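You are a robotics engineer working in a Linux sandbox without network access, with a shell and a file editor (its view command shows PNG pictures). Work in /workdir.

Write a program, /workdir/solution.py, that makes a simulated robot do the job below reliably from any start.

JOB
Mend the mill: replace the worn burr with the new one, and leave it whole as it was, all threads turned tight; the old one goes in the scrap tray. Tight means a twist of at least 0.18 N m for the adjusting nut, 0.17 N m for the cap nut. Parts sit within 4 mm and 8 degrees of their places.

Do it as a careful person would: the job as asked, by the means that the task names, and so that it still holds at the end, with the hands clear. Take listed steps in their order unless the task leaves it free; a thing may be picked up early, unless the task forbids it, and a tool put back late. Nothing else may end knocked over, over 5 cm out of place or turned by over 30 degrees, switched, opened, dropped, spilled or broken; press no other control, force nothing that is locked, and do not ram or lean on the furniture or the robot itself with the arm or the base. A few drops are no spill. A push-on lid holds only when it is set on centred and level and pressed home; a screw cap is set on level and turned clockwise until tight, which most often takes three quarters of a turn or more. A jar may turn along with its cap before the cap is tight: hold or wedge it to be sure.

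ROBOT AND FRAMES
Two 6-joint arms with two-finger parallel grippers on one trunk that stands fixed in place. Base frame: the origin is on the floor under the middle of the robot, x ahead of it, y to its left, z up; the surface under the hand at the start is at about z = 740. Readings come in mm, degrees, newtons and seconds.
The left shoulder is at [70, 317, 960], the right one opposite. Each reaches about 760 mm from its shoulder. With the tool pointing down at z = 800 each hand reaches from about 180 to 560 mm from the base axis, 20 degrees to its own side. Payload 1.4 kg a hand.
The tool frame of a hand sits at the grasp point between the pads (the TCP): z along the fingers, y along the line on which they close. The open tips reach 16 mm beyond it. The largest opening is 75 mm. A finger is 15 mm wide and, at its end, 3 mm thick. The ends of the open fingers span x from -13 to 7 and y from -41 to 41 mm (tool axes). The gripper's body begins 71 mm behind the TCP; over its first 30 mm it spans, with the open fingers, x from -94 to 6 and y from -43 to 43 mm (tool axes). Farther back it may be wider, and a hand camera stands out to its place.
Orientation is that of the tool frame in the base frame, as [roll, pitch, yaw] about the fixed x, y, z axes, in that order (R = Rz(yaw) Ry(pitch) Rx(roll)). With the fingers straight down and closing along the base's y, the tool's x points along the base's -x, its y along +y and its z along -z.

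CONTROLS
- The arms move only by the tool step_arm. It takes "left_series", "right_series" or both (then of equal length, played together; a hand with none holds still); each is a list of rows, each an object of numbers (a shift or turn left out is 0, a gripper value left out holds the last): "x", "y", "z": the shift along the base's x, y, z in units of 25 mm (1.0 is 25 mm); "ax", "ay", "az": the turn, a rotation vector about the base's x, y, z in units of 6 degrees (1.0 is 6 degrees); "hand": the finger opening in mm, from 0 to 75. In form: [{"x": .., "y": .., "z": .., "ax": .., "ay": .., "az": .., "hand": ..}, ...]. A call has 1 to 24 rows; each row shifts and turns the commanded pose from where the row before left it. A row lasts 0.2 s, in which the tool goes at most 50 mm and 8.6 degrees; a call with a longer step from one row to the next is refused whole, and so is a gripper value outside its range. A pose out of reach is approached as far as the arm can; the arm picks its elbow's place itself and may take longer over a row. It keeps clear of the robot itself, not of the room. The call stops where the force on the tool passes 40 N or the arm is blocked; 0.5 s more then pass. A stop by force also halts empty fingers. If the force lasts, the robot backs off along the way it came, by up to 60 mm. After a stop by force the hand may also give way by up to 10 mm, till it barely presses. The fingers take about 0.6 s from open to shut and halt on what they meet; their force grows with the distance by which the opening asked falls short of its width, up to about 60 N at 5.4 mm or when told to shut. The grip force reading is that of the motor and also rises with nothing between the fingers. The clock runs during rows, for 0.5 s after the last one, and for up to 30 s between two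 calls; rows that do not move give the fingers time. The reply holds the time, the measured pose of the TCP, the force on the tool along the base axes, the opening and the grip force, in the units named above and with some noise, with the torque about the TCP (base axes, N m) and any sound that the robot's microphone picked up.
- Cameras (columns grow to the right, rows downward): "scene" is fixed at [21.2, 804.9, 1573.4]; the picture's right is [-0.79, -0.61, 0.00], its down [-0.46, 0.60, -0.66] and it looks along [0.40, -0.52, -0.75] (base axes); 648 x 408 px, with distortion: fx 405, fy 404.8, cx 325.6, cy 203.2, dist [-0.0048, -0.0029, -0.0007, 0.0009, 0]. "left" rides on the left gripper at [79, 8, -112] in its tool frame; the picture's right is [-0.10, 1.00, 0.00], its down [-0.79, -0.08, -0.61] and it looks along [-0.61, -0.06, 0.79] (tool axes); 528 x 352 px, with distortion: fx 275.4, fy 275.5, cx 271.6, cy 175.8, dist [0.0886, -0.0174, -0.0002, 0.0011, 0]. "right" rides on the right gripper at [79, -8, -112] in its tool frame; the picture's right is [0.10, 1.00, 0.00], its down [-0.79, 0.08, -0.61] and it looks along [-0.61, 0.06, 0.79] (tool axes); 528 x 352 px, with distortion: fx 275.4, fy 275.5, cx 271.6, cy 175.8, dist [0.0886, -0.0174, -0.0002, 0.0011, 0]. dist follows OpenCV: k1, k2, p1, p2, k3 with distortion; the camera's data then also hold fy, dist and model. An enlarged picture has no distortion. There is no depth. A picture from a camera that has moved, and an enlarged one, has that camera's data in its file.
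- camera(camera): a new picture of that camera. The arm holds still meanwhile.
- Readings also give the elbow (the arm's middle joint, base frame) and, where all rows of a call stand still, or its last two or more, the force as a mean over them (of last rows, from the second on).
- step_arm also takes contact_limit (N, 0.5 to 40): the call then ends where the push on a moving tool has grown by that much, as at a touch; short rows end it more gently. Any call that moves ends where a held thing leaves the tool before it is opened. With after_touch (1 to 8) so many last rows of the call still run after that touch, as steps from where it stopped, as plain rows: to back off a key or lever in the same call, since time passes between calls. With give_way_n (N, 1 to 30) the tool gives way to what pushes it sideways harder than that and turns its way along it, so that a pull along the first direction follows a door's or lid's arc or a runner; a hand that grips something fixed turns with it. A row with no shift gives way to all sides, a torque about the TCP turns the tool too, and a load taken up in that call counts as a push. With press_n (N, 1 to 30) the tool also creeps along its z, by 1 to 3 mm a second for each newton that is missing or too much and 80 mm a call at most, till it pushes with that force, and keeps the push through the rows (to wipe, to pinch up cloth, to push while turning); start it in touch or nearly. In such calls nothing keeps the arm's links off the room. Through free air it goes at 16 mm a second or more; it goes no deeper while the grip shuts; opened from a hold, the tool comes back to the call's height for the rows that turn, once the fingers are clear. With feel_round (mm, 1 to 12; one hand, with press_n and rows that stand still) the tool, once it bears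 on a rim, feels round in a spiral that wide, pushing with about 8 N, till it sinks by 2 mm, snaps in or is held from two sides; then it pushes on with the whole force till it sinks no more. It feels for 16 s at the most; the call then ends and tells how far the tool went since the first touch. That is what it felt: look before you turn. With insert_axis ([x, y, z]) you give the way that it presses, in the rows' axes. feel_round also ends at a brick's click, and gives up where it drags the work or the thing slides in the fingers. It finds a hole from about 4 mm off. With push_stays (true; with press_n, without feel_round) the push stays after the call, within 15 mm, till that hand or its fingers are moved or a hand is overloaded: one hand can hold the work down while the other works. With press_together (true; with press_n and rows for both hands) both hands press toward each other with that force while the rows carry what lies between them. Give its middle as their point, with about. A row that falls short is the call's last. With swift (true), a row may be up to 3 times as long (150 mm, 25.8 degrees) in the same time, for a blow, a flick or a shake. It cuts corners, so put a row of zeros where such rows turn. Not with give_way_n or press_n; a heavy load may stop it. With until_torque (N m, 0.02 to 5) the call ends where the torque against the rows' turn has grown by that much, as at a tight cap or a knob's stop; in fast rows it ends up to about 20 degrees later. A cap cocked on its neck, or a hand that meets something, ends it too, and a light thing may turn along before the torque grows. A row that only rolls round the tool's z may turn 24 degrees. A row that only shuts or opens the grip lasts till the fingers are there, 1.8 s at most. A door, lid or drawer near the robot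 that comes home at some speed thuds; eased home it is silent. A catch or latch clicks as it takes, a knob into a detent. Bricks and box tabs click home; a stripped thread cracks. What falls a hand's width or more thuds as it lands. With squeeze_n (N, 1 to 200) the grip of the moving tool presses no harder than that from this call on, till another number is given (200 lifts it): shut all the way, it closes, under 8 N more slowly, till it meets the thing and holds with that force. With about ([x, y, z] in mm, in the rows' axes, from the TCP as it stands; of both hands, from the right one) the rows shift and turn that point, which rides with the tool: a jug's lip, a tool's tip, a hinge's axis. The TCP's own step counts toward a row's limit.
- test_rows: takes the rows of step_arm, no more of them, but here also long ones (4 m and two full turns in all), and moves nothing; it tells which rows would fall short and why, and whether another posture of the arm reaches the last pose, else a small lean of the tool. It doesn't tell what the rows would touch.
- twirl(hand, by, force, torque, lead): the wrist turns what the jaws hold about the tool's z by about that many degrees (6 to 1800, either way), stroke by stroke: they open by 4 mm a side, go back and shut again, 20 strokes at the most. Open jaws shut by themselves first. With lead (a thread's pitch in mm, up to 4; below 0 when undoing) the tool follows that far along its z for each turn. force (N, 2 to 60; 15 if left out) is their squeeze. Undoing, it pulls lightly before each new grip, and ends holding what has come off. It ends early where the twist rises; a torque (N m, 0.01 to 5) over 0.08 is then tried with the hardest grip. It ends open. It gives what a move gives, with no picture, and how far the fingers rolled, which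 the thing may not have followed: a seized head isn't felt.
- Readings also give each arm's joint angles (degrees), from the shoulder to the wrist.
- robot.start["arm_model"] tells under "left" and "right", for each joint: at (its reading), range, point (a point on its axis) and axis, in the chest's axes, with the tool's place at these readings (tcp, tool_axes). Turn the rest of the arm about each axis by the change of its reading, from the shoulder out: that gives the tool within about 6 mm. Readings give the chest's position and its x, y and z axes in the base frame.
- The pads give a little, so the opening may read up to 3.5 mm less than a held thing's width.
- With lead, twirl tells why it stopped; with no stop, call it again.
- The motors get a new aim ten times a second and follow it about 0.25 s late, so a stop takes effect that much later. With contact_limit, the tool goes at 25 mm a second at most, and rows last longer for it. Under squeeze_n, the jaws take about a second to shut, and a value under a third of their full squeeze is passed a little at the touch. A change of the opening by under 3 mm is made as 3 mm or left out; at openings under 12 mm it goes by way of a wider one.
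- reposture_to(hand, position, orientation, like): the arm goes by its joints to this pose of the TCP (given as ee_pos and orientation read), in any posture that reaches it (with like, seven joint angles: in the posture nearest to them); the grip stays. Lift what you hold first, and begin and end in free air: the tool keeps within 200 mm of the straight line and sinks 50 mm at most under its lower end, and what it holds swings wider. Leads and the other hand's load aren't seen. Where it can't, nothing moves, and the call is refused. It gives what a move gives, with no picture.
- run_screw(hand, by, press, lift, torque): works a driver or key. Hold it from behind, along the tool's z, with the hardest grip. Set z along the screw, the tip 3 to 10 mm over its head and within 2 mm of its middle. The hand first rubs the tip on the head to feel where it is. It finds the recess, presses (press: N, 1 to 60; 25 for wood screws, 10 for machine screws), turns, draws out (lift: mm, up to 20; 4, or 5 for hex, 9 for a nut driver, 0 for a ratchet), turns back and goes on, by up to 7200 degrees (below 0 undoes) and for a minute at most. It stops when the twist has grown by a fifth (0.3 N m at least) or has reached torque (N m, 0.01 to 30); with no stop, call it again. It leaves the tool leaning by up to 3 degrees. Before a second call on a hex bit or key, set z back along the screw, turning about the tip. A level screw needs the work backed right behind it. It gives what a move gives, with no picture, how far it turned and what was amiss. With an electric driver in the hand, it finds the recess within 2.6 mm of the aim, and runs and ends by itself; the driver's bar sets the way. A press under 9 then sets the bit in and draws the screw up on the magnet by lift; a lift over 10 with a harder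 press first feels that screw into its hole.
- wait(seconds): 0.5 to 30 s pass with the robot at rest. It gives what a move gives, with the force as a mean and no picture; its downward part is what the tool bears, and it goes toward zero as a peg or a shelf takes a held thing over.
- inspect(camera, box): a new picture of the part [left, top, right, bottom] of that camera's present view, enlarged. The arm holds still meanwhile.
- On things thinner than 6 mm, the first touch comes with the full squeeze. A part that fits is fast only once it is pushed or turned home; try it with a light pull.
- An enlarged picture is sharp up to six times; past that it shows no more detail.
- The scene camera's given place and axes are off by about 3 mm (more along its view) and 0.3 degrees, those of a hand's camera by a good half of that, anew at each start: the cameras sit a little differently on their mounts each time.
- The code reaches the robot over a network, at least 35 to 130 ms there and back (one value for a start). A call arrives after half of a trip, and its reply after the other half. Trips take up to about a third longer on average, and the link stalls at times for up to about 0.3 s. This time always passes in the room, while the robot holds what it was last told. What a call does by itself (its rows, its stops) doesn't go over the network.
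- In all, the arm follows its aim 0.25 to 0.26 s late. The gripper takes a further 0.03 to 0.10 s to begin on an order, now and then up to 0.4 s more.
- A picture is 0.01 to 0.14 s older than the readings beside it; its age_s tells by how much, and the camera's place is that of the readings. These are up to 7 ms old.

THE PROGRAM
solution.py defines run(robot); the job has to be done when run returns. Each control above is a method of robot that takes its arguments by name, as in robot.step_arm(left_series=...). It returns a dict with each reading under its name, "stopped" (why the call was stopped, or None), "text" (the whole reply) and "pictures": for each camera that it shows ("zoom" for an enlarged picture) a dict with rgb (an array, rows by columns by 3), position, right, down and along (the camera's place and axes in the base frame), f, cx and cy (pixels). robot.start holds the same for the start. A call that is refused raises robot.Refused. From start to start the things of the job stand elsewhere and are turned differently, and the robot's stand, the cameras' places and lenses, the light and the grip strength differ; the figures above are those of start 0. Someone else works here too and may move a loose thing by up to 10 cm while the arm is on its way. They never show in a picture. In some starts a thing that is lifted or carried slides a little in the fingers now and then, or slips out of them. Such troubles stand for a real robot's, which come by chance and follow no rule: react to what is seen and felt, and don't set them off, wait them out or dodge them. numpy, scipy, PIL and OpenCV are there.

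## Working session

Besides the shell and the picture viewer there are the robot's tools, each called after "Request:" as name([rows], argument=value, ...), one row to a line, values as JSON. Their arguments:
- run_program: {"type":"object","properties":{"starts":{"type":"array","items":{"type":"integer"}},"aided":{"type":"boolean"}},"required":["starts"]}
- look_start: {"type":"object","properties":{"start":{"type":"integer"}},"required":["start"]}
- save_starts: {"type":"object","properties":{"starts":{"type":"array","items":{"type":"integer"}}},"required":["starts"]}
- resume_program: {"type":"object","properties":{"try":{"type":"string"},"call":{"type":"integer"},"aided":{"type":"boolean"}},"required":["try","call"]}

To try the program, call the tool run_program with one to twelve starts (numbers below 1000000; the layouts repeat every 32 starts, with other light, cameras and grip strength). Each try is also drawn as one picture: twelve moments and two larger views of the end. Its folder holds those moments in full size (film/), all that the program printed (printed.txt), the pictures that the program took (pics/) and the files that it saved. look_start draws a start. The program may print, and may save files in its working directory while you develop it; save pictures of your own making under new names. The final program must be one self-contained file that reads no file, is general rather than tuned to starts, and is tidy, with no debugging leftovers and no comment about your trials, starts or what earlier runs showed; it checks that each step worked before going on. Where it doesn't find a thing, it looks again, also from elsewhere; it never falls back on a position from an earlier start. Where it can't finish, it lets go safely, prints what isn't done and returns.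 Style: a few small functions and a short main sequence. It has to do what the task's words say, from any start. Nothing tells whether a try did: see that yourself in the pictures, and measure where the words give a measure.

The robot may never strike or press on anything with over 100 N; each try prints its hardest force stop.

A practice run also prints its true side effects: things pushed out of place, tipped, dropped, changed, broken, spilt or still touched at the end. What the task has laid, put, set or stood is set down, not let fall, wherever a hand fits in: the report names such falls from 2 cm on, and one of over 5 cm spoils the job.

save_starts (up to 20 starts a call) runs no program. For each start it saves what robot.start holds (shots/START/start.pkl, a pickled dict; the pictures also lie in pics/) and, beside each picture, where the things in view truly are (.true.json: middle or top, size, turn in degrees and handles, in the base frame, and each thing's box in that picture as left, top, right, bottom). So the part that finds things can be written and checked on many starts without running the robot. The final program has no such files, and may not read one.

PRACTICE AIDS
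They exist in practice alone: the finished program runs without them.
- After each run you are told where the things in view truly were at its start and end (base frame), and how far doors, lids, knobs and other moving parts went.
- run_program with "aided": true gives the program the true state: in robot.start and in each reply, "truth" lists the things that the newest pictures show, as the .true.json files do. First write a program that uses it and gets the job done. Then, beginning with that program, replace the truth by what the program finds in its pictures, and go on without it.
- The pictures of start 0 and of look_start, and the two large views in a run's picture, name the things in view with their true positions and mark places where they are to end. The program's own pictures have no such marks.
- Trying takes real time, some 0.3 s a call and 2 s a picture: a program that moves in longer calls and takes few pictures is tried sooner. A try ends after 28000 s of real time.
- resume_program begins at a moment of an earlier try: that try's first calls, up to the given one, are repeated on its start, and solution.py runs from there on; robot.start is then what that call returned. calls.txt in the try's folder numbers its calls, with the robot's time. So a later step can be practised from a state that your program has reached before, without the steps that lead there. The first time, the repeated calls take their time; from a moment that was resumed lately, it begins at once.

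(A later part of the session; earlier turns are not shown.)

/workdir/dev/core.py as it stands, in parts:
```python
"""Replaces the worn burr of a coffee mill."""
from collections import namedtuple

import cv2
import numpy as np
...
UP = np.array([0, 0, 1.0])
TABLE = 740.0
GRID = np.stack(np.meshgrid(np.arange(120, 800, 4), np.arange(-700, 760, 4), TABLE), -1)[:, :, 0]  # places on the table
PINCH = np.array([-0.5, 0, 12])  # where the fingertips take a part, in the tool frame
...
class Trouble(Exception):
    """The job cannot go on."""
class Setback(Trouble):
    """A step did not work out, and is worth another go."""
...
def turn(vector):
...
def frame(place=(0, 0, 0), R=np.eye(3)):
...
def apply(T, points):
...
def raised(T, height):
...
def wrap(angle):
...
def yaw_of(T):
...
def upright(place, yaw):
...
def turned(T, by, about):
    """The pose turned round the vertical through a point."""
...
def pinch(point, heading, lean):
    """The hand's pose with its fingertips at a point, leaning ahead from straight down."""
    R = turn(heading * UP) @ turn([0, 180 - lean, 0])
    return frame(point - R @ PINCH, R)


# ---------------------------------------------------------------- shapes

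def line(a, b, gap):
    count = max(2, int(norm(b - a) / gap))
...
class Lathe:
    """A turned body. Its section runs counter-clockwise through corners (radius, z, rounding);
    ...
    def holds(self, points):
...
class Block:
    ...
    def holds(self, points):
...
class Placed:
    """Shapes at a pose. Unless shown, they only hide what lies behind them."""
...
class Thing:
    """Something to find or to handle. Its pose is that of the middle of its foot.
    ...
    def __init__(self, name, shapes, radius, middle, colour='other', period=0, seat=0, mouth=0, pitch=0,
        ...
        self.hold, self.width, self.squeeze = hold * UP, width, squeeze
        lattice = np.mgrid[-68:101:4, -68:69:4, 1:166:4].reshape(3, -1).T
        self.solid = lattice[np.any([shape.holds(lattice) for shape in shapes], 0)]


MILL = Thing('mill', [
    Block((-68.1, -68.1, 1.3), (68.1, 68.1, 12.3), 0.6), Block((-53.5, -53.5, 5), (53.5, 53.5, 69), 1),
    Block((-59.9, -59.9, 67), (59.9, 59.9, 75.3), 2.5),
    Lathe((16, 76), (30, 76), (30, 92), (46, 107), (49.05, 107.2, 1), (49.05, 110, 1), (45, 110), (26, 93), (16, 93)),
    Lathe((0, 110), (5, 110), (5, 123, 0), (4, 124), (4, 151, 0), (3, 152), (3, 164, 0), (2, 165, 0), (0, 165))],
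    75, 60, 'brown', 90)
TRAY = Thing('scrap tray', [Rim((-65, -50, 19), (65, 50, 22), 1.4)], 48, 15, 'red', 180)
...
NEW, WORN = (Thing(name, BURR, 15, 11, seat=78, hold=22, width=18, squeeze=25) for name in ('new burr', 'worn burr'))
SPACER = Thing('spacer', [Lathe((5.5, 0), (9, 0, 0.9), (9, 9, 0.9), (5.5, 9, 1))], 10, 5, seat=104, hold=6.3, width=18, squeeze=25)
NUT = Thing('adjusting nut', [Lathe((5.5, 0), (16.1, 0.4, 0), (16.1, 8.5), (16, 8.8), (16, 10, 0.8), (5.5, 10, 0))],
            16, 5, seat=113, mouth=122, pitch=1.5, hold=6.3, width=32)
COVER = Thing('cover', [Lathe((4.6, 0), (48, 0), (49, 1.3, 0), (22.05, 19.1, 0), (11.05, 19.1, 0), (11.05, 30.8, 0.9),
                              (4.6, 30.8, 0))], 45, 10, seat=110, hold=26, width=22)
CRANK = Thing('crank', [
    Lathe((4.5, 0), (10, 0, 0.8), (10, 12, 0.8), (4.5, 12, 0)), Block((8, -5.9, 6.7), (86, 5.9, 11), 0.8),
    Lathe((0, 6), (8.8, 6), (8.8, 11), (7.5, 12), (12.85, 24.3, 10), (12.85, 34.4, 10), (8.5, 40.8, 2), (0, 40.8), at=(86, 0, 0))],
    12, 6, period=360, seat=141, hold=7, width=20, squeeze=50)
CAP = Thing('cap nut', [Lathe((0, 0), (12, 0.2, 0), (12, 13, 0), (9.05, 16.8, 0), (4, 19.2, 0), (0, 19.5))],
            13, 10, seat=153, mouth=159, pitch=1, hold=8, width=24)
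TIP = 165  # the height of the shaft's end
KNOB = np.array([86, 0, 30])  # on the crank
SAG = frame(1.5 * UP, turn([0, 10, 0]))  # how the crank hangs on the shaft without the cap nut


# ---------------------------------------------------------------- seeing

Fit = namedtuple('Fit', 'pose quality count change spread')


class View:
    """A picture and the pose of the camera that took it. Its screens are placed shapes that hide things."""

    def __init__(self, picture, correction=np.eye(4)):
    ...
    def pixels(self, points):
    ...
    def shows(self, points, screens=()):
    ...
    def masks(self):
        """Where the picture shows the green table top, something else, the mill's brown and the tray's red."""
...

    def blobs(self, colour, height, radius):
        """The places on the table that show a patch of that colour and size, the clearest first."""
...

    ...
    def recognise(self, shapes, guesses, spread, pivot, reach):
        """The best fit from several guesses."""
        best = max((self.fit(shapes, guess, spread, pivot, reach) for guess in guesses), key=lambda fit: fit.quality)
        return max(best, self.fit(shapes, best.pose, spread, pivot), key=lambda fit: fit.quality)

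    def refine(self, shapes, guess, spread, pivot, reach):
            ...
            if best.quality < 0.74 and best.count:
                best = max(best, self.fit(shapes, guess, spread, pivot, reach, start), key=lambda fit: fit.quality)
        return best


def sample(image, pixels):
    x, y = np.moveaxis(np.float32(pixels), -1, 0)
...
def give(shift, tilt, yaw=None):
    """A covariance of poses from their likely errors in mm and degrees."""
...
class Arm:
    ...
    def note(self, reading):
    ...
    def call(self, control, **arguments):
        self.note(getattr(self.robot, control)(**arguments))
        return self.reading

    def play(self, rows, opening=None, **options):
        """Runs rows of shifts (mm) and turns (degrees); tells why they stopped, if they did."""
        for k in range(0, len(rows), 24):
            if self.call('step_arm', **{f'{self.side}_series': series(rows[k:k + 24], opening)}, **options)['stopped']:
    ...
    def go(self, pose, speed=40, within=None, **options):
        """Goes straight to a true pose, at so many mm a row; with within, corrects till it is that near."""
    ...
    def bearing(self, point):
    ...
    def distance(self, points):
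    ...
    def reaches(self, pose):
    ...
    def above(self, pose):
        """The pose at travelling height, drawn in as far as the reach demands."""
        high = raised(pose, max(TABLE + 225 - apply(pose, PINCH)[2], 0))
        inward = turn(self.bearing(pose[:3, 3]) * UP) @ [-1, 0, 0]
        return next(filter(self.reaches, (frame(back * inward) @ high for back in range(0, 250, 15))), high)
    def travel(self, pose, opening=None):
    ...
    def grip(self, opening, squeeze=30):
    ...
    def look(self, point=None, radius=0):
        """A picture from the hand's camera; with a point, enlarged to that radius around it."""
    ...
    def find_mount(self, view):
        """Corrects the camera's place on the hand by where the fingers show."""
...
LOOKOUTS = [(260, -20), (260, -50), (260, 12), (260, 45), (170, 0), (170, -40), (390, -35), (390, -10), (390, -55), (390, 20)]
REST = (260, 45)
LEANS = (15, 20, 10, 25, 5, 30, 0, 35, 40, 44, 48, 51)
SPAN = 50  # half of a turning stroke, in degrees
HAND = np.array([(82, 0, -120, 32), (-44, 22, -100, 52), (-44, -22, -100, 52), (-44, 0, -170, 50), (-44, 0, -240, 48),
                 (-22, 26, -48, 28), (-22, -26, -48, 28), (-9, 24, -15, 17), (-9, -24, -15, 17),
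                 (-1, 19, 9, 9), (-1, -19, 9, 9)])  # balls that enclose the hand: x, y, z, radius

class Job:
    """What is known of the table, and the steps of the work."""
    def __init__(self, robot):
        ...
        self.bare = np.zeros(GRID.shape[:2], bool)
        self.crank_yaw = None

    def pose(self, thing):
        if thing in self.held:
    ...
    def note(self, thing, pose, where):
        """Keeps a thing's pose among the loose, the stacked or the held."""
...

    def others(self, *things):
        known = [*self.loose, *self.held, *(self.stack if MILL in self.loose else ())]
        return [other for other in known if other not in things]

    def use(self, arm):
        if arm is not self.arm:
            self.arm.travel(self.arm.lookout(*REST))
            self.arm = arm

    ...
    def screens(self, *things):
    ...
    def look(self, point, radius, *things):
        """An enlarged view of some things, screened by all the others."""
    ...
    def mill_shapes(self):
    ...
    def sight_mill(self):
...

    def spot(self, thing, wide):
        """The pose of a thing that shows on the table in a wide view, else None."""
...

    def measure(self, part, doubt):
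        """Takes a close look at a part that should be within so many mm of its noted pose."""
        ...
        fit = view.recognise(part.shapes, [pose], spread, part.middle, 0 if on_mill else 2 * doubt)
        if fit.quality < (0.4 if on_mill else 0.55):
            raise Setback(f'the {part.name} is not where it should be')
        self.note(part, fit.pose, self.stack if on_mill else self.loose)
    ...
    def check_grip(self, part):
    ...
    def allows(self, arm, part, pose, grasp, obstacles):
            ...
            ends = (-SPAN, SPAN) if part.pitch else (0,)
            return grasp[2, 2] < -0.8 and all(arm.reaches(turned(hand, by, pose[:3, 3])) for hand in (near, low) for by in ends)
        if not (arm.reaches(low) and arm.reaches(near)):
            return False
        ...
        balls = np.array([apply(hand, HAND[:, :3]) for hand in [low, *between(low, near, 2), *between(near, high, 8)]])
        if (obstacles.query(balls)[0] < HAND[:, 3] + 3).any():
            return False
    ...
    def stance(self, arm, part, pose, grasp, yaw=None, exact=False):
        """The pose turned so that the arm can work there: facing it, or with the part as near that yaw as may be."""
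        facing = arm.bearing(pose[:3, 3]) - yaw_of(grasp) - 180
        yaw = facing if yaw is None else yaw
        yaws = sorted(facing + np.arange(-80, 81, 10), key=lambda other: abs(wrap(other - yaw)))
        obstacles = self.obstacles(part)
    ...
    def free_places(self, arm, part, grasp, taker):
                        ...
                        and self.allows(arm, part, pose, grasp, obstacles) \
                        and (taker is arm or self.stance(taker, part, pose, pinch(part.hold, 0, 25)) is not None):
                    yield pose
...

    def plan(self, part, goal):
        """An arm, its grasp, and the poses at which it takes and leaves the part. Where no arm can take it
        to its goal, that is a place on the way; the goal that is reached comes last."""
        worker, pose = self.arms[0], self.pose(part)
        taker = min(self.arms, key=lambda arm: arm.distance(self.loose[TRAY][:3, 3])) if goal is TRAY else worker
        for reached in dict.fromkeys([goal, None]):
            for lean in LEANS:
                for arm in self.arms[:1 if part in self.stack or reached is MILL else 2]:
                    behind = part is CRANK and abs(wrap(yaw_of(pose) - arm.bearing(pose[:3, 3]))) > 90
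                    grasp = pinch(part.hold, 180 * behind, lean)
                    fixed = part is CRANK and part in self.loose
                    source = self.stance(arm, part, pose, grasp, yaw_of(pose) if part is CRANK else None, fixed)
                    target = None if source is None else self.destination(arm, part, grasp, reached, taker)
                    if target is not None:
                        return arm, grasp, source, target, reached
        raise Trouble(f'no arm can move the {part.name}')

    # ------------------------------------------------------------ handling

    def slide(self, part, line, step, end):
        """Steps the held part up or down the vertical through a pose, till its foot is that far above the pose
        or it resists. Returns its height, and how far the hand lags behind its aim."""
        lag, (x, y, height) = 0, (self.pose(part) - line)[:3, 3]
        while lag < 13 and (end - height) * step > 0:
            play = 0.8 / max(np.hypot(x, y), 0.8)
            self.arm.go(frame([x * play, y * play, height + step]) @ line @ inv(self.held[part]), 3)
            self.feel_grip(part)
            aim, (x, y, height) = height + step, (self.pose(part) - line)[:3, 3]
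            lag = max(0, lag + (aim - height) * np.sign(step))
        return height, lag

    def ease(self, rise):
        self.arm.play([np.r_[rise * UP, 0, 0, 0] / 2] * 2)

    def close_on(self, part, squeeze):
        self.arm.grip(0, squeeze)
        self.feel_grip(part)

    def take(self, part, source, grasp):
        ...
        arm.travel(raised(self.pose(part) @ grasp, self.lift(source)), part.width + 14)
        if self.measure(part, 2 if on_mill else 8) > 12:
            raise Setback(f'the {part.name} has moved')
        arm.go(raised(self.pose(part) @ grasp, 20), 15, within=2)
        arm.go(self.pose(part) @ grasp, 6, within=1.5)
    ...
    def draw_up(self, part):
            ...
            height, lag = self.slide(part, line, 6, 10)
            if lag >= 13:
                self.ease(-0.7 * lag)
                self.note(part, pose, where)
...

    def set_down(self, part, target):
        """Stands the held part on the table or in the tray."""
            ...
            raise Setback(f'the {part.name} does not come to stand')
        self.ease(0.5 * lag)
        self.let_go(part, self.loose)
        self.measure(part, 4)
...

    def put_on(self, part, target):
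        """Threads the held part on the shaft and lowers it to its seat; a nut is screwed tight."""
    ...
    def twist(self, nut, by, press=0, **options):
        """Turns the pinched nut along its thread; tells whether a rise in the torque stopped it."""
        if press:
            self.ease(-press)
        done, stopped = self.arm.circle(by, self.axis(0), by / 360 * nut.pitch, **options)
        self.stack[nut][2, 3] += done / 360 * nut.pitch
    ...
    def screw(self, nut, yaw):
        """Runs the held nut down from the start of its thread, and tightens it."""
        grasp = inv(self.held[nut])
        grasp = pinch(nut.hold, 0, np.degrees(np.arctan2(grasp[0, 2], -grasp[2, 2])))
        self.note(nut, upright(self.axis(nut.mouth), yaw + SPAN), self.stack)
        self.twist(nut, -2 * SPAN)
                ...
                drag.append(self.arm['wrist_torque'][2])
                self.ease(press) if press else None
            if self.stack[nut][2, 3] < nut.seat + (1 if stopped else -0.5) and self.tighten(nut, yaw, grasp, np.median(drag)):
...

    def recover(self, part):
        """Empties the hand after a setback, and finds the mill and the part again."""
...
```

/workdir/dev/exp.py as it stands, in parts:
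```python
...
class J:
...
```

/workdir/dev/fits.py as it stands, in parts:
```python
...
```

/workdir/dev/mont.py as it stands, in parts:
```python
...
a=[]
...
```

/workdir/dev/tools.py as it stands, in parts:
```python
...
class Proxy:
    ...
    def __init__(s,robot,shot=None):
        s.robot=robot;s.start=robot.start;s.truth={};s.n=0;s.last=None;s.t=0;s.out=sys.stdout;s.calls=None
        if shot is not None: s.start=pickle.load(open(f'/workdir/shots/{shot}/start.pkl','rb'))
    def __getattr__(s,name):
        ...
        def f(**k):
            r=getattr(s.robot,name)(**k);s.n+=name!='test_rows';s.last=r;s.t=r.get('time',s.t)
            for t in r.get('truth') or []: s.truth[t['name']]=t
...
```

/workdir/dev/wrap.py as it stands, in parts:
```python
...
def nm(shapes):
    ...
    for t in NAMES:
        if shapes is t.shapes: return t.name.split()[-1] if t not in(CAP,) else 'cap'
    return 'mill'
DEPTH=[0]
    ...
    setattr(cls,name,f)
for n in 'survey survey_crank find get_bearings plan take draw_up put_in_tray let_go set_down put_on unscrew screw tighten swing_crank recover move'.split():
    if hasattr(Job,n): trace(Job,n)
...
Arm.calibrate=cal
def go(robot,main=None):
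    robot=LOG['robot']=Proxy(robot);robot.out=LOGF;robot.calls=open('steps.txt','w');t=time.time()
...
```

```bash
cd /workdir; cp dev/core.py dev/core_030.py; cat > /tmp/ed1.py <<'E'
import re
p='/workdir/dev/core.py';s=open(p).read()
def rep(a,b,n=1):
    global s
    assert s.count(a)==n,(s.count(a),a)
    s=s.replace(a,b)
def between(a,b,new):
    global s
    i=s.index(a);j=s.index(b,i);s=s[:i]+new+s[j:]

rep("from collections import namedtuple\n","from collections import namedtuple\nfrom itertools import product\n")
rep('''    return frame(point - R @ PINCH, R)
''','''    return frame(point - R @ PINCH, R)


def lean_of(hand):
    return np.degrees(np.arcsin(-hand[2, 0]))
''')
rep('''        lattice = np.mgrid[-68:101:4, -68:69:4, 1:166:4].reshape(3, -1).T
        self.solid = lattice[np.any([shape.holds(lattice) for shape in shapes], 0)]
''','''        lattice = np.mgrid[-100:101:4, -100:101:4, 1:166:4].reshape(3, -1).T
        self.solid = lattice[np.any([shape.holds(lattice) for shape in shapes], 0)]
        self.forms = [self]

    def may_lie(self, point, width, height, roll, yaw=0):
        """Adds a form in which it may come to rest after a fall: turned by yaw, then rolled over,
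        with the point at which it is that wide so high above the table."""
        pose = frame(height * UP, turn([0, roll, 0])) @ upright((0, 0, 0), yaw) @ frame(np.negative(point))
        self.forms.append(Thing(f'fallen {self.name}', [Placed(self.shapes, pose, True)], self.radius, min(height, 12),
                                period=360 * (roll < 180), hold=max(height, 11), width=width, squeeze=self.squeeze))
''')
rep('''SAG = frame(1.5 * UP, turn([0, 10, 0]))  # how the crank hangs on the shaft without the cap nut
''','''SAG = frame(1.5 * UP, turn([0, 10, 0]))  # how the crank hangs on the shaft without the cap nut
for burr in (NEW, WORN):
    burr.may_lie(2 * UP, 30, 14.6, 104)
    burr.may_lie(2 * UP, 30, 23.8, 180)
SPACER.may_lie(4.5 * UP, 18, 9, 90)
NUT.may_lie(5 * UP, 32, 16.1, 90)
CAP.may_lie(7 * UP, 24, 12, 90)
CAP.may_lie(6 * UP, 24, 13.5, 180)
CRANK.may_lie(KNOB, 26, 12.9, 90, 90)
CRANK.may_lie(KNOB, 26, 12.9, 90, -90)
''')
rep('''    def blobs(self, colour, height, radius):''','''    def is_dark(self, point):
        """Whether what shows at a point is darker than the table."""
        near = sample(self.tone, self.pixels(point + np.mgrid[-4:5:2, -4:5:2, :1].reshape(3, -1).T)[None])
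        return np.median(near[..., 0]) < 0.8 * np.median(np.r_[0, self.tone[self.masks()['bare'], 0]])

    def blobs(self, colour, height, radius):''')
rep('''        self.note(getattr(self.robot, control)(**arguments))
        return self.reading
''','''        try:
            self.note(getattr(self.robot, control)(**arguments))
        except self.robot.Refused as refusal:
            raise Setback(str(refusal)) from refusal
        return self.reading
''')
rep('''        """The pose at travelling height, drawn in as far as the reach demands."""
        high = raised(pose, max(TABLE + 225 - apply(pose, PINCH)[2], 0))
''','''        """The pose at travelling height, tipped ahead and drawn in as far as the reach demands."""
        tipped = pose @ frame(PINCH, turn([0, min(lean_of(pose) - 5, 0), 0])) @ frame(-PINCH)
        high = raised(tipped, max(TABLE + 225 - apply(pose, PINCH)[2], 0))
''')
rep('''                 (-22, 26, -48, 28),''','''                 (-78, 28, -87, 23), (-78, -28, -87, 23), (-22, 26, -48, 28),''')
rep(''' (-22, -26, -48, 28), (-9, 24, -15, 17), (-9, -24, -15, 17),
                 (-1, 19, 9, 9), (-1, -19, 9, 9)])  # balls that enclose the hand: x, y, z, radius''',''' (-22, -26, -48, 28), (-9, 24, -15, 17),
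                 (-9, -24, -15, 17), (-1, 19, 9, 9), (-1, -19, 9, 9)])  # balls that enclose the hand: x, y, z, radius''')
rep('''        self.crank_yaw = None

''','''        self.crank_yaw = None  # on the mill, as it was found
        self.margin = 0  # the room that the plan in hand leaves round the hand

''')
rep('''    def others(self, *things):
        known = [*self.loose, *self.held, *(self.stack if MILL in self.loose else ())]
        return [other for other in known if other not in things]
''','''    def others(self, *things):
        known = [*self.loose, *self.held, *(self.stack if MILL in self.loose else ())]
        return [other for other in known if other not in things]

    def form(self, thing):
        """The thing itself, or the form in which it lies after a fall."""
        return next((form for form in thing.forms if form in self.others()), thing)
''')
between('    def spot(self, thing, wide):','    def measure(self, part, doubt):','''    def visit_mill(self):
        """Calibrates the arm from above the mill; tells whether that worked."""
        hub = apply(self.loose[MILL], CRANK.seat * UP)
        for back, aside in ((70, 0), (90, 20), (90, -20), (120, 0)):
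            heading = self.arm.bearing(hub) + aside
            self.arm.travel(self.arm.above(pinch(hub + turn(heading * UP) @ [-back, 0, 0], heading, 15)), 75)
            if self.sight_mill():
                return True
        return False

    def spot(self, thing, wide):
        """The form and the pose of a thing that shows on the table in a wide view, else None."""
        hidden = [thing, *self.stack] if thing is MILL else thing.forms
        spread = give((20, 20, 4), 0.5, 10) if self.arm.calibrated else give(25, 4, 10)
        for place in wide.blobs(thing.colour, thing.middle[2], thing.radius):
            middle = place + thing.middle
            if thing.colour == 'other' and not wide.shows(middle[None], self.screens(*hidden))[0]:
                continue
            if thing in (NEW, WORN) and wide.is_dark(middle) != (thing is WORN):
                continue
            view = self.look(middle, 12 + max(1.8 * thing.radius, thing.solid[:, 0].max()), *hidden)
            fits = {form: view.recognise(self.mill_shapes() if thing is MILL else form.shapes,
                                         [upright(place, yaw) for yaw in range(0, form.period or 1, 12)],
                                         spread, form.middle, 6 + 0.5 * thing.radius) for form in thing.forms}
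            form = max(fits, key=lambda form: fits[form].quality + 0.08 * (form is thing))
            fit, eye = fits[form], view.pose[:3, 3]
            if fit.quality > 0.65 and fit.count > 40 + 1.5 * thing.radius:
                sight = apply(fit.pose, form.middle) - eye
                depth = (TABLE + form.middle[2] - eye[2]) / sight[2] if self.arm.calibrated else 1
                return form, upright(eye + depth * sight - form.middle, yaw_of(fit.pose))

    def get_bearings(self):
        """Ties an arm that is not yet calibrated to the mill: from where it is, then from near by."""
        spotted, first, lookout = self.spot(MILL, self.arm.look()), MILL not in self.loose, self.arm.pose()
        if spotted:
            self.loose.setdefault(MILL, raised(spotted[1], TABLE - spotted[1][2, 3]))
            self.arm.errors[12:14] = (self.loose[MILL] - spotted[1])[:2, 3]
            if self.sight_mill():
                self.visit_mill()
                return self.arm.travel(lookout, 0)
            self.arm.errors[12:14] = 0
            if first:
                del self.loose[MILL]

    def scan(self, things):
        """Notes the bare table in view, and those of the things that show; returns the others."""
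        if not self.arm.calibrated:
            self.get_bearings()
        if not self.arm.calibrated:
            return things
        self.sight_mill()
        wide = self.arm.look()
        bare = cv2.copyMakeBorder(np.float32(wide.masks()['bare'])[1:-1, 1:-1], 1, 1, 1, 1, cv2.BORDER_CONSTANT)
        self.bare |= sample(bare, wide.pixels(GRID)) > 0.5
        spotted = {thing: self.spot(thing, wide) for thing in things}
        for thing, (form, pose) in filter(lambda pair: pair[1], spotted.items()):
            before = self.loose.pop(self.form(thing), pose)
            quarters = round((yaw_of(before) - yaw_of(pose)) / 90) * (thing is MILL)
            self.loose[form] = turned(pose, 90 * quarters, pose[:3, 3])
        return [thing for thing in things if not spotted[thing]]

    def search(self, thing):
        """Looks for a thing from above where the hand is, then from one lookout after another; tells whether it showed."""
        last = self.loose.get(self.form(thing), frame((450, 0, TABLE)))[:3, 3]
        lookouts = [(arm, arm.lookout(*lookout)) for arm in self.arms for lookout in LOOKOUTS]
        lookouts.sort(key=lambda pair: norm(apply(pair[1], (-120, 0, 260)) - last) + 150 * (pair[0] is not self.arm))
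        for arm, pose in [(self.arm, self.arm.above(self.arm.pose())), *lookouts]:
            self.use(arm)
            arm.travel(pose, 0)
            if not self.scan([thing]):
                return True
        return False

    def find(self, thing):
        if not self.search(thing):
            raise Trouble(f'the {thing.name} is nowhere to be seen')

    def survey(self):
        """Finds the mill, the new burr, the tray and the free room; the arm nearer to the mill will work on it."""
        missing = [NEW, TRAY]
        for arm in self.arms:
            arm.find_mount(arm.wide)
            arm.travel(arm.lookout(*REST), 0)
        for arm, lookout in product(self.arms, LOOKOUTS[:4]):
            self.use(arm)
            arm.go(arm.lookout(*lookout))
            missing = self.scan(missing)
        for thing in [MILL] * (MILL not in self.loose) + missing:
            self.find(thing)
        self.arms.sort(key=lambda arm: arm.distance(self.loose[MILL][:3, 3]))
        self.use(self.arms[0])
        self.survey_crank()
        self.crank_yaw = yaw_of(self.stack[CRANK])

    def survey_crank(self):
        """Finds which way the crank points on the mill."""
        hub, hanging = self.axis(CRANK.seat), np.eye(4) if CAP in self.stack else SAG
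        for _ in range(3):
            if self.visit_mill():
                guesses = [upright(hub, yaw) @ hanging for yaw in range(0, 360, 10)]
                fit = self.look(hub, 115, CRANK).recognise(CRANK.shapes, guesses, give(1, 3, 8), CRANK.middle, 0)
                if fit.quality > 0.65:
                    return self.note(CRANK, fit.pose, self.stack)
        raise Setback('the crank does not show on the mill')

''')
rep('''        if fit.quality < (0.4 if on_mill else 0.55):
''','''        sunk = on_mill and not part.seat - 3 < fit.pose[2, 3] - TABLE < part.mouth + 5
        if sunk or fit.quality < (0.4 if on_mill else 0.55):
''')
rep('''            return grasp[2, 2] < -0.8 and all(''','''            steepest = 26 if arm.distance(pose[:3, 3]) < 460 else 36
            return lean_of(grasp) < steepest and all(''')
rep('''arm.reaches(turned(hand, by, pose[:3, 3])) for hand in (near, low) for by in ends)''','''arm.reaches(turned(hand, by, pose[:3, 3]))
                                                     for hand in (near, low) for by in ends)''')
rep("HAND[:, 3] + 3).any()","HAND[:, 3] + self.margin).any()")
rep("self.stance(taker, part, pose, pinch(part.hold, 0, 25)) is not None):","self.stance(taker, part, pose, pinch(part.hold, 0, 20)) is not None):")
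between('    def plan(self, part, goal):','    # ------------------------------------------------------------ handling','''    def plan(self, part, goal):
        """An arm, its grasp, and the poses at which it takes and leaves the part. Where no arm can take it
        to its goal, that is a place on the way; the goal that is reached comes last."""
        worker, pose = self.arms[0], self.pose(part)
        taker = min(self.arms, key=lambda arm: arm.distance(self.loose[TRAY][:3, 3])) if goal is TRAY else worker
        for reached, self.margin, lean in product(dict.fromkeys([goal, None]), MARGINS, LEANS):
            for arm in self.arms[:1 if part in self.stack or reached is MILL else 2]:
                behind = part is CRANK and abs(wrap(yaw_of(pose) - arm.bearing(pose[:3, 3]))) > 90
                grasp = pinch(part.hold, 180 * behind, lean)
                source = self.stance(arm, part, pose, grasp, yaw_of(pose) if part is CRANK else None, part in self.loose)
                target = None if source is None else self.destination(arm, part, grasp, reached, taker)
                if target is not None:
                    return arm, grasp, source, target, reached
        raise Trouble(f'no arm can move the {part.name}')

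    def plan_tipping(self, form):
        """An arm, its grasp on a fallen part, the pose at which it takes that, and the grasp's tipped counterpart."""
        pose = self.pose(form)
        for slack, self.margin, arm, (heading, first, last) in product(range(0, 50, 7), MARGINS, self.arms, TIPPINGS):
            grasp = pinch(form.hold, heading, first + slack * np.sign(last))
            source = self.stance(arm, form, pose, grasp, yaw_of(pose) if form.period else None, True)
            if source is not None:
                return arm, grasp, source, pinch(form.hold, heading, last)
        raise Trouble(f'no arm can take the {form.name}')

''')
rep('''        facing = arm.bearing(pose[:3, 3]) - yaw_of(grasp) - 180
        yaw = facing if yaw is None else yaw
''','''        facing = arm.bearing(pose[:3, 3]) - yaw_of(grasp) - 180
        yaw, exact = (facing, False) if yaw is None else (yaw, exact)
''')
rep("SPAN = 50 ","MARGINS = (20, 10, 3)\nTIPPINGS = ((0, -28, 45), (180, 45, -28))  # the hand's heading on a fallen part, its lean before and after\nSPAN = 50 ")
between('    def slide(self, part, line, step, end):','    def close_on(','''    def slide(self, part, line, step, end):
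        """Steps the held part up or down the vertical through a pose, till its foot is that far above the pose
        or it resists. Returns its height, and, if it resists, how far the hand lags behind its aim."""
        lag, (x, y, height) = 0, (self.pose(part) - line)[:3, 3]
        while (end - height) * step > 0:
            play = 0.8 / max(np.hypot(x, y), 0.8)
            self.arm.go(frame([x * play, y * play, height + step]) @ line @ inv(self.held[part]), 3)
            self.feel_grip(part)
            aim, (x, y, height) = height + step, (self.pose(part) - line)[:3, 3]
            lag = max(0, lag + (aim - height) * np.sign(step))
            if lag > (7 if step < 0 and self.arm['contact_force'][2] > 9 else 13):
                return height, lag
        return height, 0

    def ease(self, rise):
        self.arm.play([np.r_[rise * UP, 0, 0, 0] / 2] * 2 * bool(rise))

''')
rep('''        if self.measure(part, 2 if on_mill else 8) > 12:
            raise Setback(f'the {part.name} has moved')
''','''        if on_mill:
            self.sight_mill()
        else:
            self.measure(part, 8)
''')
rep("            if lag >= 13:\n","            if lag:\n")
between('    def set_down(self, part, target):','    def put_on(self, part, target):','''    def hover(self, part, target):
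        self.arm.travel(raised(target, 40) @ inv(self.held[part]))
        self.feel_grip(part)

    def lower(self, part, target):
        """Lowers the held part till it bears on the table or the tray, and lets it go."""
        self.arm.go(raised(target, 20) @ inv(self.held[part]), 8)
        height, lag = self.slide(part, target, -5, -30)
        if height > 14 or not lag:
            self.bare[norm(GRID - target[:3, 3], axis=-1) < 20] = False
            raise Setback(f'the {part.name} does not come to stand')
        self.ease(lag)
        self.let_go(part, self.loose)

    def set_down(self, part, target):
        self.hover(part, target)
        self.check_grip(part)
        self.lower(part, target)
        self.measure(part, 4)

    def check_tray(self, point):
        """Makes sure that the tray's red floor lies all round a point."""
        view = self.look(point, 60, TRAY)
        ring = np.array([point + turn(angle * UP) @ [radius, 0, 0] for angle in range(0, 360, 10) for radius in (21, 26)])
        red = sample(np.float32(view.masks()['red']), view.pixels(ring[None]))[0][view.shows(ring)]
        if len(red) < 12 or red.mean() < 0.8:
            raise Setback('the scrap tray is not where it was')

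    def put_in_tray(self, part, target):
        self.hover(part, target)
        self.check_grip(part)
        self.check_tray(target[:3, 3])
        self.lower(part, target)
        self.measure(part, 4)
        self.check_tray(self.pose(part)[:3, 3])

    def tip_up(self, part):
        """Takes a fallen part and lets it down with the wrist tipped, so that it rolls toward upright."""
        form = self.form(part)
        arm, grasp, source, tipped = self.plan_tipping(form)
        target = self.destination(arm, form, tipped, None, arm)
        if target is None:
            raise Trouble(f'there is no room to stand the {part.name} up')
        self.use(arm)
        self.take(form, source, grasp)
        arm.go(arm.above(arm.pose()))
        self.held[form] = inv(tipped)
        self.hover(form, target)
        self.lower(form, target)
        self.find(part)

''')
rep('''        self.ease(0.5 * lag)
        self.let_go(part, self.stack)''','''        self.ease(0.8 * lag)
        self.let_go(part, self.stack)''')
rep('''        grasp = inv(self.held[nut])
        grasp = pinch(nut.hold, 0, np.degrees(np.arctan2(grasp[0, 2], -grasp[2, 2])))
''','''        grasp = pinch(nut.hold, 0, lean_of(self.arm.pose()))
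''')
rep('''        if press:
            self.ease(-press)
''','''        self.ease(-press)
''')
rep("self.ease(press) if press else None","self.ease(press)")
i=s.index('    def recover(self, part):')
s=s[:i]+'''    def empty_hand(self, form):
        """Sets down what the fingers still hold, or notes where it was lost; opens them and draws them clear."""
        self.arm.call('wait', seconds=1)
        if form in self.held:
            pose = self.pose(form)
            if abs(self.arm['gripper_width'] - form.width + 1) < 4:
                self.arm.go(raised(self.arm.pose(), max(self.lift(pose), 0)), 6)
                target = self.destination(self.arm, form, inv(self.held[form]), None, self.arm)
                if target is None:
                    raise Trouble(f'there is no room to set the {form.name} down')
                self.hover(form, target)
                return self.lower(form, target)
            if self.on_mill(pose) and pose[2, 3] < TABLE + TIP - 3:
                self.note(form, upright(self.axis(form.mouth), yaw_of(pose)), self.stack)
            else:
                self.note(form, upright([*pose[:2, 3], TABLE], yaw_of(pose)), self.loose)
        self.arm.grip(max(form.width + 14, self.arm['gripper_width']))
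        self.arm.go(raised(self.arm.pose(), np.clip(TABLE + TIP + 30 - self.arm.pose()[2, 3], 0, 50)), 10)

    def recover(self, part, goal):
        """Empties the hand after a setback, and finds the part and its goal again."""
        self.empty_hand(self.form(part))
        if part not in self.stack and not self.search(part):
            lost_at = self.pose(self.form(part))
            if not self.on_mill(lost_at):
                raise Trouble(f'the {part.name} is nowhere to be seen')
            self.note(part, upright(self.axis(part.mouth), yaw_of(lost_at)), self.stack)
        if goal is TRAY:
            self.find(TRAY)
        self.use(self.arms[0])
        if not self.visit_mill():
            self.find(MILL)

    def carry(self, part, goal):
        """Takes a part to its goal or a step nearer to it; tells whether it is there."""
        if self.form(part) is not part:
            return self.tip_up(part)
        arm, grasp, source, target, reached = self.plan(part, goal)
        self.use(arm)
        self.take(part, source, grasp)
        {MILL: self.put_on, TRAY: self.put_in_tray, None: self.set_down}[reached](part, target)
        return reached is goal

    def move(self, part, goal=None):
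        """Brings a part on the mill, in the tray or, without a goal, anywhere on the table."""
        upset = False
        for _ in range(12):
            try:
                if upset:
                    self.recover(part, goal)
                upset = False
                if self.carry(part, goal):
                    return
            except Setback as setback:
                print(f'Another go: {setback}.')
                upset = True
        raise Trouble(f'the {part.name} could not be moved')

    def finish(self):
        """Lets go of whatever is in the hand, and takes the hand away."""
        self.empty_hand(next(iter(self.held), NUT))
        self.arm.travel(self.arm.lookout(*REST))


def mend(job):
    job.survey()
    for part in (CAP, CRANK, COVER, NUT, SPACER):
        job.move(part)
    job.move(WORN, TRAY)
    for part in (NEW, SPACER, NUT, COVER, CRANK):
        job.move(part, MILL)
    job.swing_crank(yaw_of(job.loose[MILL]) + job.crank_yaw)
    job.move(CAP, MILL)


def run(robot):
    job = Job(robot)
    for step in (mend, Job.finish):
        try:
            step(job)
        except Trouble as trouble:
            off = ', '.join(thing.name for thing in job.others(MILL, TRAY, WORN, *job.stack))
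            print(f'Not done: {trouble}. Not on the mill: {off or "nothing"}.')
'''
open(p,'w').write(s)
E
python3 /tmp/ed1.py && python3 - <<'E'
import sys,time;sys.path.insert(0,'/workdir/dev')
t=time.time()
import core
print(time.time()-t,[(f.name,len(f.solid),f.solid[:,2].min(),f.solid[:,2].max()) for t in (core.NEW,core.CAP,core.CRANK,core.SPACER,core.NUT) for f in t.forms])
E
grep -n -i "cap" runs/030_start17/log.txt | tail -12 | cut -c1-120; ls runs/030_start17 | grep -v '^v'
```

```text
1.1012630462646484 [('new burr', 132, np.int64(1), np.int64(25)), ('fallen new burr', 113, np.int64(1), np.int64(25)), ('fallen new burr', 132, np.int64(1), np.int64(25)), ('cap nut', 113, np.int64(1), np.int64(17)), ('fallen cap nut', 101, np.int64(1), np.int64(21)), ('fallen cap nut', 101, np.int64(1), np.int64(17)), ('crank', 281, np.int64(1), np.int64(37)), ('fallen crank', 275, np.int64(1), np.int64(25)), ('fallen crank', 275, np.int64(1), np.int64(25)), ('spacer', 16, np.int64(1), np.int64(5)), ('fallen spacer', 20, np.int64(1), np.int64(17)), ('adjusting nut', 120, np.int64(1), np.int64(9)), ('fallen adjusting nut', 123, np.int64(1), np.int64(29))]
217:#386 t467     see cap q0.15 [ 6.  -9.1  0.9 -0.   0.   0. ] n 229
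218:#387 t467     see cap q0.15 [ 1.9  0.8 -2.3 -0.   0.1 -0. ] n 221
219:#388 t467     see cap q0.17 [ 0.5  0.7 -0.3  0.   0.1  0. ] n 116
221:#394 t471     see cap q0.34 [ 6.7  5.  -0.4 -0.   0.   0. ] n 154
222:#395 t471     see cap q0.20 [-1.1 -0.8  1.   0.1  0.   0. ] n 152
224:#401 t475     see cap q0.28 [ 9.4  7.5  1.2 -0.1  0.  -0. ] n 144
225:#402 t475     see cap q0.25 [-12.1  -3.2   0.2   0.1   0.   -0. ] n 180
226:#403 t475     see cap q0.24 [ 0.8 -2.  -2.1 -0.   0.1 -0. ] n 185
227:#404 t475     see cap q0.23 [ 4.   7.  -0.2 -0.  -0.  -0. ] n 141
229:#410 t479     see cap q0.21 [ 7.5  9.9  0.9 -0.  -0.  -0. ] n 158
230:#411 t479     see cap q0.11 [-0.6 -0.2  0.6 -0.   0.1  0.1] n 122
275:core.Trouble: the cap nut is nowhere to be seen
calls.txt
film
film.png
fits.pkl
log.txt
pics
printed.txt
solution.py
steps.txt
```

```bash
cd /workdir; cat > /tmp/f17.py <<'E'
import sys;sys.path.insert(0,'/workdir/dev')
from fits import *
F=load('runs/030_start17');V=[]
for f in F:
    if f['name']!='cap' or f['n']<290: continue
    t=f['truth'].get('cap nut');g=f['a'][0][0]
    if norm(g[:2,3]-t['centre'][:2])>30: continue
    v=f['v'];o=[];best=None
    for form in CAP.forms:
        v.all=[]
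        fit=v.recognise(form.shapes,[upright(g[:3,3],y) for y in range(0,form.period or 1,12)],give((20,20,4),.5,10),form.middle,12)
        o.append('%.2f/%d'%(fit.quality,fit.count))
    v.all=v.all[-1:];V.append(v)
    print(f['n'],t['centre'],t['tilt'],t['foot_top_z'],o)
sheet(V[:6],cols=3,w=500)
E
python3 /tmp/f17.py
```

```text
Traceback (most recent call last):
  File "/tmp/f17.py", line 15, in <module>
    sheet(V[:6],cols=3,w=500)
    ~~~~~^^^^^^^^^^^^^^^^^^^^
  File "/workdir/dev/tools.py", line 46, in sheet
    cv2.imwrite(out,np.vstack([np.hstack(a[i:i+cols]) for i in range(0,len(a),cols)]))
                    ~~~~~~~~~^^^^^^^^^^^^^^^^^^^^^^^^^^^^^^^^^^^^^^^^^^^^^^^^^^^^^^^^
ValueError: need at least one array to concatenate
```

```bash
cd /workdir; grep -n -E "STOP|SOUND|move|recover|find" runs/030_start17/log.txt | cut -c1-140 | head; sed -i 's/f\[.n.\]<290/f["n"]<150/' /tmp/f17.py; python3 /tmp/f17.py 2>&1 | tail -12
```

```text
28:#53 t54  move cap nut
150:   STOP stopped in row 7 (left hand): the held thing left the tool; the commanded pose is now the measured one
151:   SOUND ['heard: thud']
152:#236 t352   recover cap nut
153:#239 t356    find cap nut
233:  File "/workdir/dev/core.py", line 1067, in move
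256:    job.move(part)
261:  File "/workdir/dev/core.py", line 1072, in move
262:    self.recover(part)
267:  File "/workdir/dev/core.py", line 1058, in recover
Traceback (most recent call last):
  File "/tmp/f17.py", line 15, in <module>
    sheet(V[:6],cols=3,w=500)
    ~~~~~^^^^^^^^^^^^^^^^^^^^
  File "/workdir/dev/tools.py", line 46, in sheet
    cv2.imwrite(out,np.vstack([np.hstack(a[i:i+cols]) for i in range(0,len(a),cols)]))
                    ~~~~~~~~~^^^^^^^^^^^^^^^^^^^^^^^^^^^^^^^^^^^^^^^^^^^^^^^^^^^^^^^^
ValueError: need at least one array to concatenate
```

```bash
cd /workdir; cat > /tmp/f17b.py <<'E'
import sys;sys.path.insert(0,'/workdir/dev')
from fits import *
F=load('runs/030_start17')
for f in F:
    if f['name']!='cap' or f['n']<236 or f['fit'].quality<.4: continue
    t=f['truth'].get('cap nut');g=f['a'][0][0]
    print(f['n'],g[:3,3],f['fit'].quality,t['centre'],t['tilt'],t['foot_top_z'])
E
python3 /tmp/f17b.py; python3 dev/mont.py /tmp/m.png 3 500 $(grep "see cap q0.[4-6]" runs/030_start17/log.txt | awk '{n=substr($1,2); printf "runs/030_start17/v%04d_*_cap.jpg ",n}' | cut -d' ' -f1-6)
```

```text
258 [464. 140. 740.] 0.5425531914893617 [449.0, 186.0, 750.0] 180 [740.0, 759.0]
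264 [464. 136. 740.] 0.5909090909090909 [449.0, 186.0, 750.0] 180 [740.0, 759.0]
281 [464. 140. 740.] 0.5405405405405406 [449.0, 186.0, 750.0] 180 [740.0, 759.0]
299 [744. 260. 740.] 0.42105263157894735 [449.0, 186.0, 750.0] 180 [740.0, 759.0]
311 [460. 140. 740.] 0.5700934579439252 [449.0, 186.0, 750.0] 180 [740.0, 759.0]
338 [456. 152. 740.] 0.6346153846153846 [449.0, 186.0, 750.0] 180 [740.0, 759.0]
348 [ 428. -124.  740.] 0.4371584699453552 [449.0, 186.0, 750.0] 180 [740.0, 759.0]
371 [ 428. -132.  740.] 0.41139240506329117 [449.0, 186.0, 750.0] 180 [740.0, 759.0]
```

View /tmp/m.png

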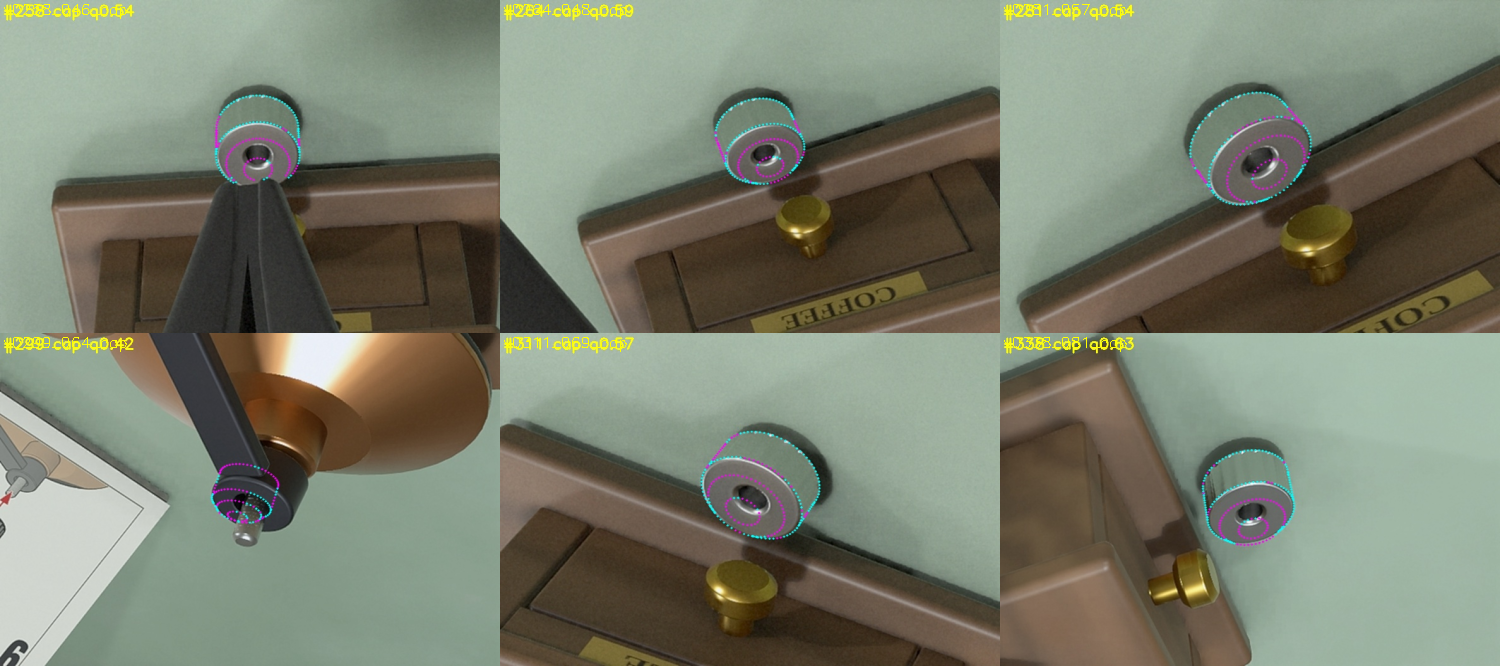

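```bash
cd /workdir; python3 - <<'E'
p='/workdir/dev/core.py';s=open(p).read()
a="[Lathe((0, 0), (12, 0.2, 0), (12, 13, 0), (9.05, 16.8, 0), (4, 19.2, 0), (0, 19.5))],\n            13, 10,"
b="[Lathe((0, 12), (3.2, 12), (3.2, 1), (4.3, 0, 0), (12, 0.2, 0), (12, 13, 0), (9.05, 16.8, 0),\n                              (4, 19.2, 0), (0, 19.5))], 13, 10,"
assert a in s;open(p,'w').write(s.replace(a,b))
E
sed -i 's/>30: continue/>70: continue/; s/f\["n"\]<150/f["n"]<240/' /tmp/f17.py; python3 /tmp/f17.py
```

```text
258 [449.0, 186.0, 750.0] 180 [740.0, 759.0] ['0.53/100', '0.52/22', '0.78/122']
264 [449.0, 186.0, 750.0] 180 [740.0, 759.0] ['0.59/116', '0.53/91', '0.84/142']
281 [449.0, 186.0, 750.0] 180 [740.0, 759.0] ['0.55/121', '0.45/93', '0.79/136']
311 [449.0, 186.0, 750.0] 180 [740.0, 759.0] ['0.57/122', '0.48/90', '0.80/137']
338 [449.0, 186.0, 750.0] 180 [740.0, 759.0] ['0.63/132', '0.66/120', '0.90/164']
```

View /tmp/m.png

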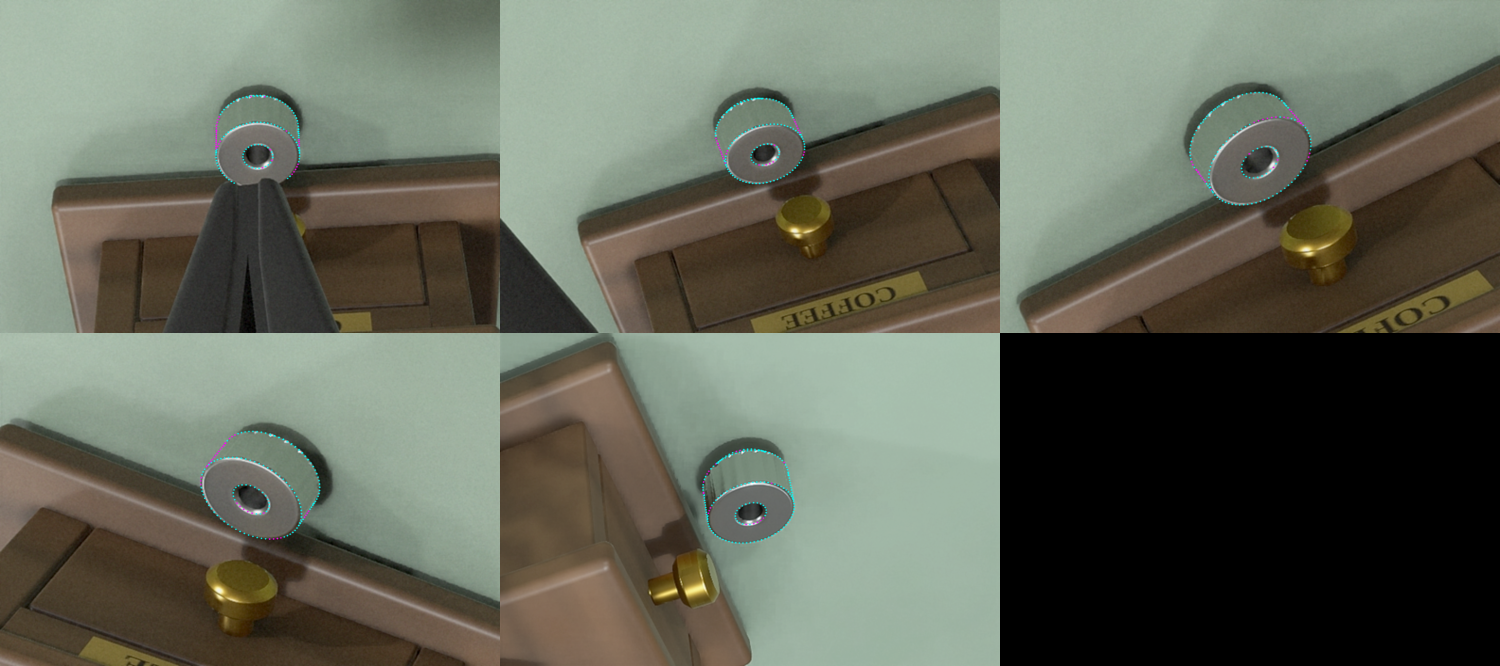

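```bash
cd /workdir; python3 - <<'E'
p='/workdir/dev/core.py';s=open(p).read()
a='''        best = max((self.fit(shapes, guess, spread, pivot, reach) for guess in guesses), key=lambda fit: fit.quality)
        return max(best, self.fit(shapes, best.pose, spread, pivot), key=lambda fit: fit.quality)
'''
b='''        best = max((self.fit(shapes, guess, spread, pivot, reach) for guess in guesses), key=merit)
        return max(best, self.fit(shapes, best.pose, spread, pivot), key=merit)
'''
assert a in s;s=s.replace(a,b)
a="best = max(best, self.fit(shapes, guess, spread, pivot, reach, start), key=lambda fit: fit.quality)"
assert a in s;s=s.replace(a,"best = max(best, self.fit(shapes, guess, spread, pivot, reach, start), key=merit)")
a='''def sample(image, pixels):'''
s=s.replace(a,'''def merit(fit):
    return fit.quality * min(fit.count / 40, 1)


'''+a)
s=s.replace("key=lambda form: fits[form].quality + 0.08","key=lambda form: merit(fits[form]) + 0.08")
open(p,'w').write(s)

p='/workdir/dev/wrap.py';s=open(p).read()
s=s.replace("""        if shapes is t.shapes: return t.name.split()[-1] if t not in(CAP,) else 'cap'
""","""        for k,f in enumerate(t.forms):
            if shapes is f.shapes: return (t.name.split()[-1] if t not in(CAP,) else 'cap')+(str(k) if k else '')
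""")
s=s.replace("'survey survey_crank find get_bearings plan","'survey survey_crank search tip_up plan_tipping check_tray empty_hand get_bearings plan")
s=s.replace("def go(robot,main=None):","""THINGS=[f for t in NAMES for f in t.forms]
class Pk(pickle.Pickler):
    def persistent_id(s,o):
        if isinstance(o,Thing): return THINGS.index(o)
        if isinstance(o,Proxy): return 'robot'
class Un(pickle.Unpickler):
    def persistent_load(s,i): return LOG['robot'] if i=='robot' else THINGS[i]
def checkpoint(job,tag):
    r=LOG['robot'];P('CHECKPOINT',r.all,tag)
    with open(f'ck{r.all}.pkl','wb') as f: Pk(f).dump((job,r.n,r.all,r.truth))
def restore(path):
    job,n,al,tr=Un(open(path,'rb')).load();r=LOG['robot'];r.n,r.all,r.truth=n,al,tr;LOG['job']=job
    return job
def before(cls,name,fn):
    old=getattr(cls,name)
    def f(s,*a,**k):
        fn(s,*a,**k);return old(s,*a,**k)
    setattr(cls,name,f)
def after(cls,name,fn):
    old=getattr(cls,name)
    def f(s,*a,**k):
        r=old(s,*a,**k);fn(s,*a,**k);return r
    setattr(cls,name,f)
for n in ('move','recover','screw','tighten'): before(Job,n,lambda j,*a,n=n,**k: checkpoint(j,n+' '+a[0].name))
def crank_truth(j,nut,*a,**k):
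    if nut is CAP and j.crank_yaw is not None and NEW in j.stack:
        r=LOG['robot'];r.camera(camera='scene');t=r.truth
        if 'crank handle' in t: P('TRUTH crank',t['crank handle']['yaw'],t['crank handle']['tilt'],'cap z',t['cap nut']['foot_top_z'],'mill',t['coffee mill']['yaw'])
def watch_crank():
    for n in('twist','tighten'): after(Job,n,crank_truth)
    before(Job,'screw',crank_truth)
def go(robot,main=None):""")
open(p,'w').write(s)
p='/workdir/dev/tools.py';s=open(p).read()
s=s.replace("s.n=0;s.last=None","s.n=0;s.all=0;s.last=None").replace("s.n+=name!='test_rows';","s.n+=name!='test_rows';s.all+=1;")
open(p,'w').write(s)
E
cat > solution.py <<'E'
import sys;sys.path.insert(0,'/workdir/dev')
from wrap import *
watch_crank()
def run(robot): go(robot)
E
head -5 runs/030_start17/calls.txt | cut -c1-150; grep -c . runs/030_start17/calls.txt; tail -1 runs/030_start17/calls.txt | cut -c1-100; tail -1 runs/030_start17/log.txt; python3 -m pyflakes dev/core.py
```

```text
1 1.3 s step_arm
2 3.3 s step_arm
3 4.1 s step_arm
4 5.4 s step_arm
5 7.4 s step_arm
416
416 483.3 s camera
#416 t483  END real 418s cpu 50s
python3.13: No module named pyflakes
```

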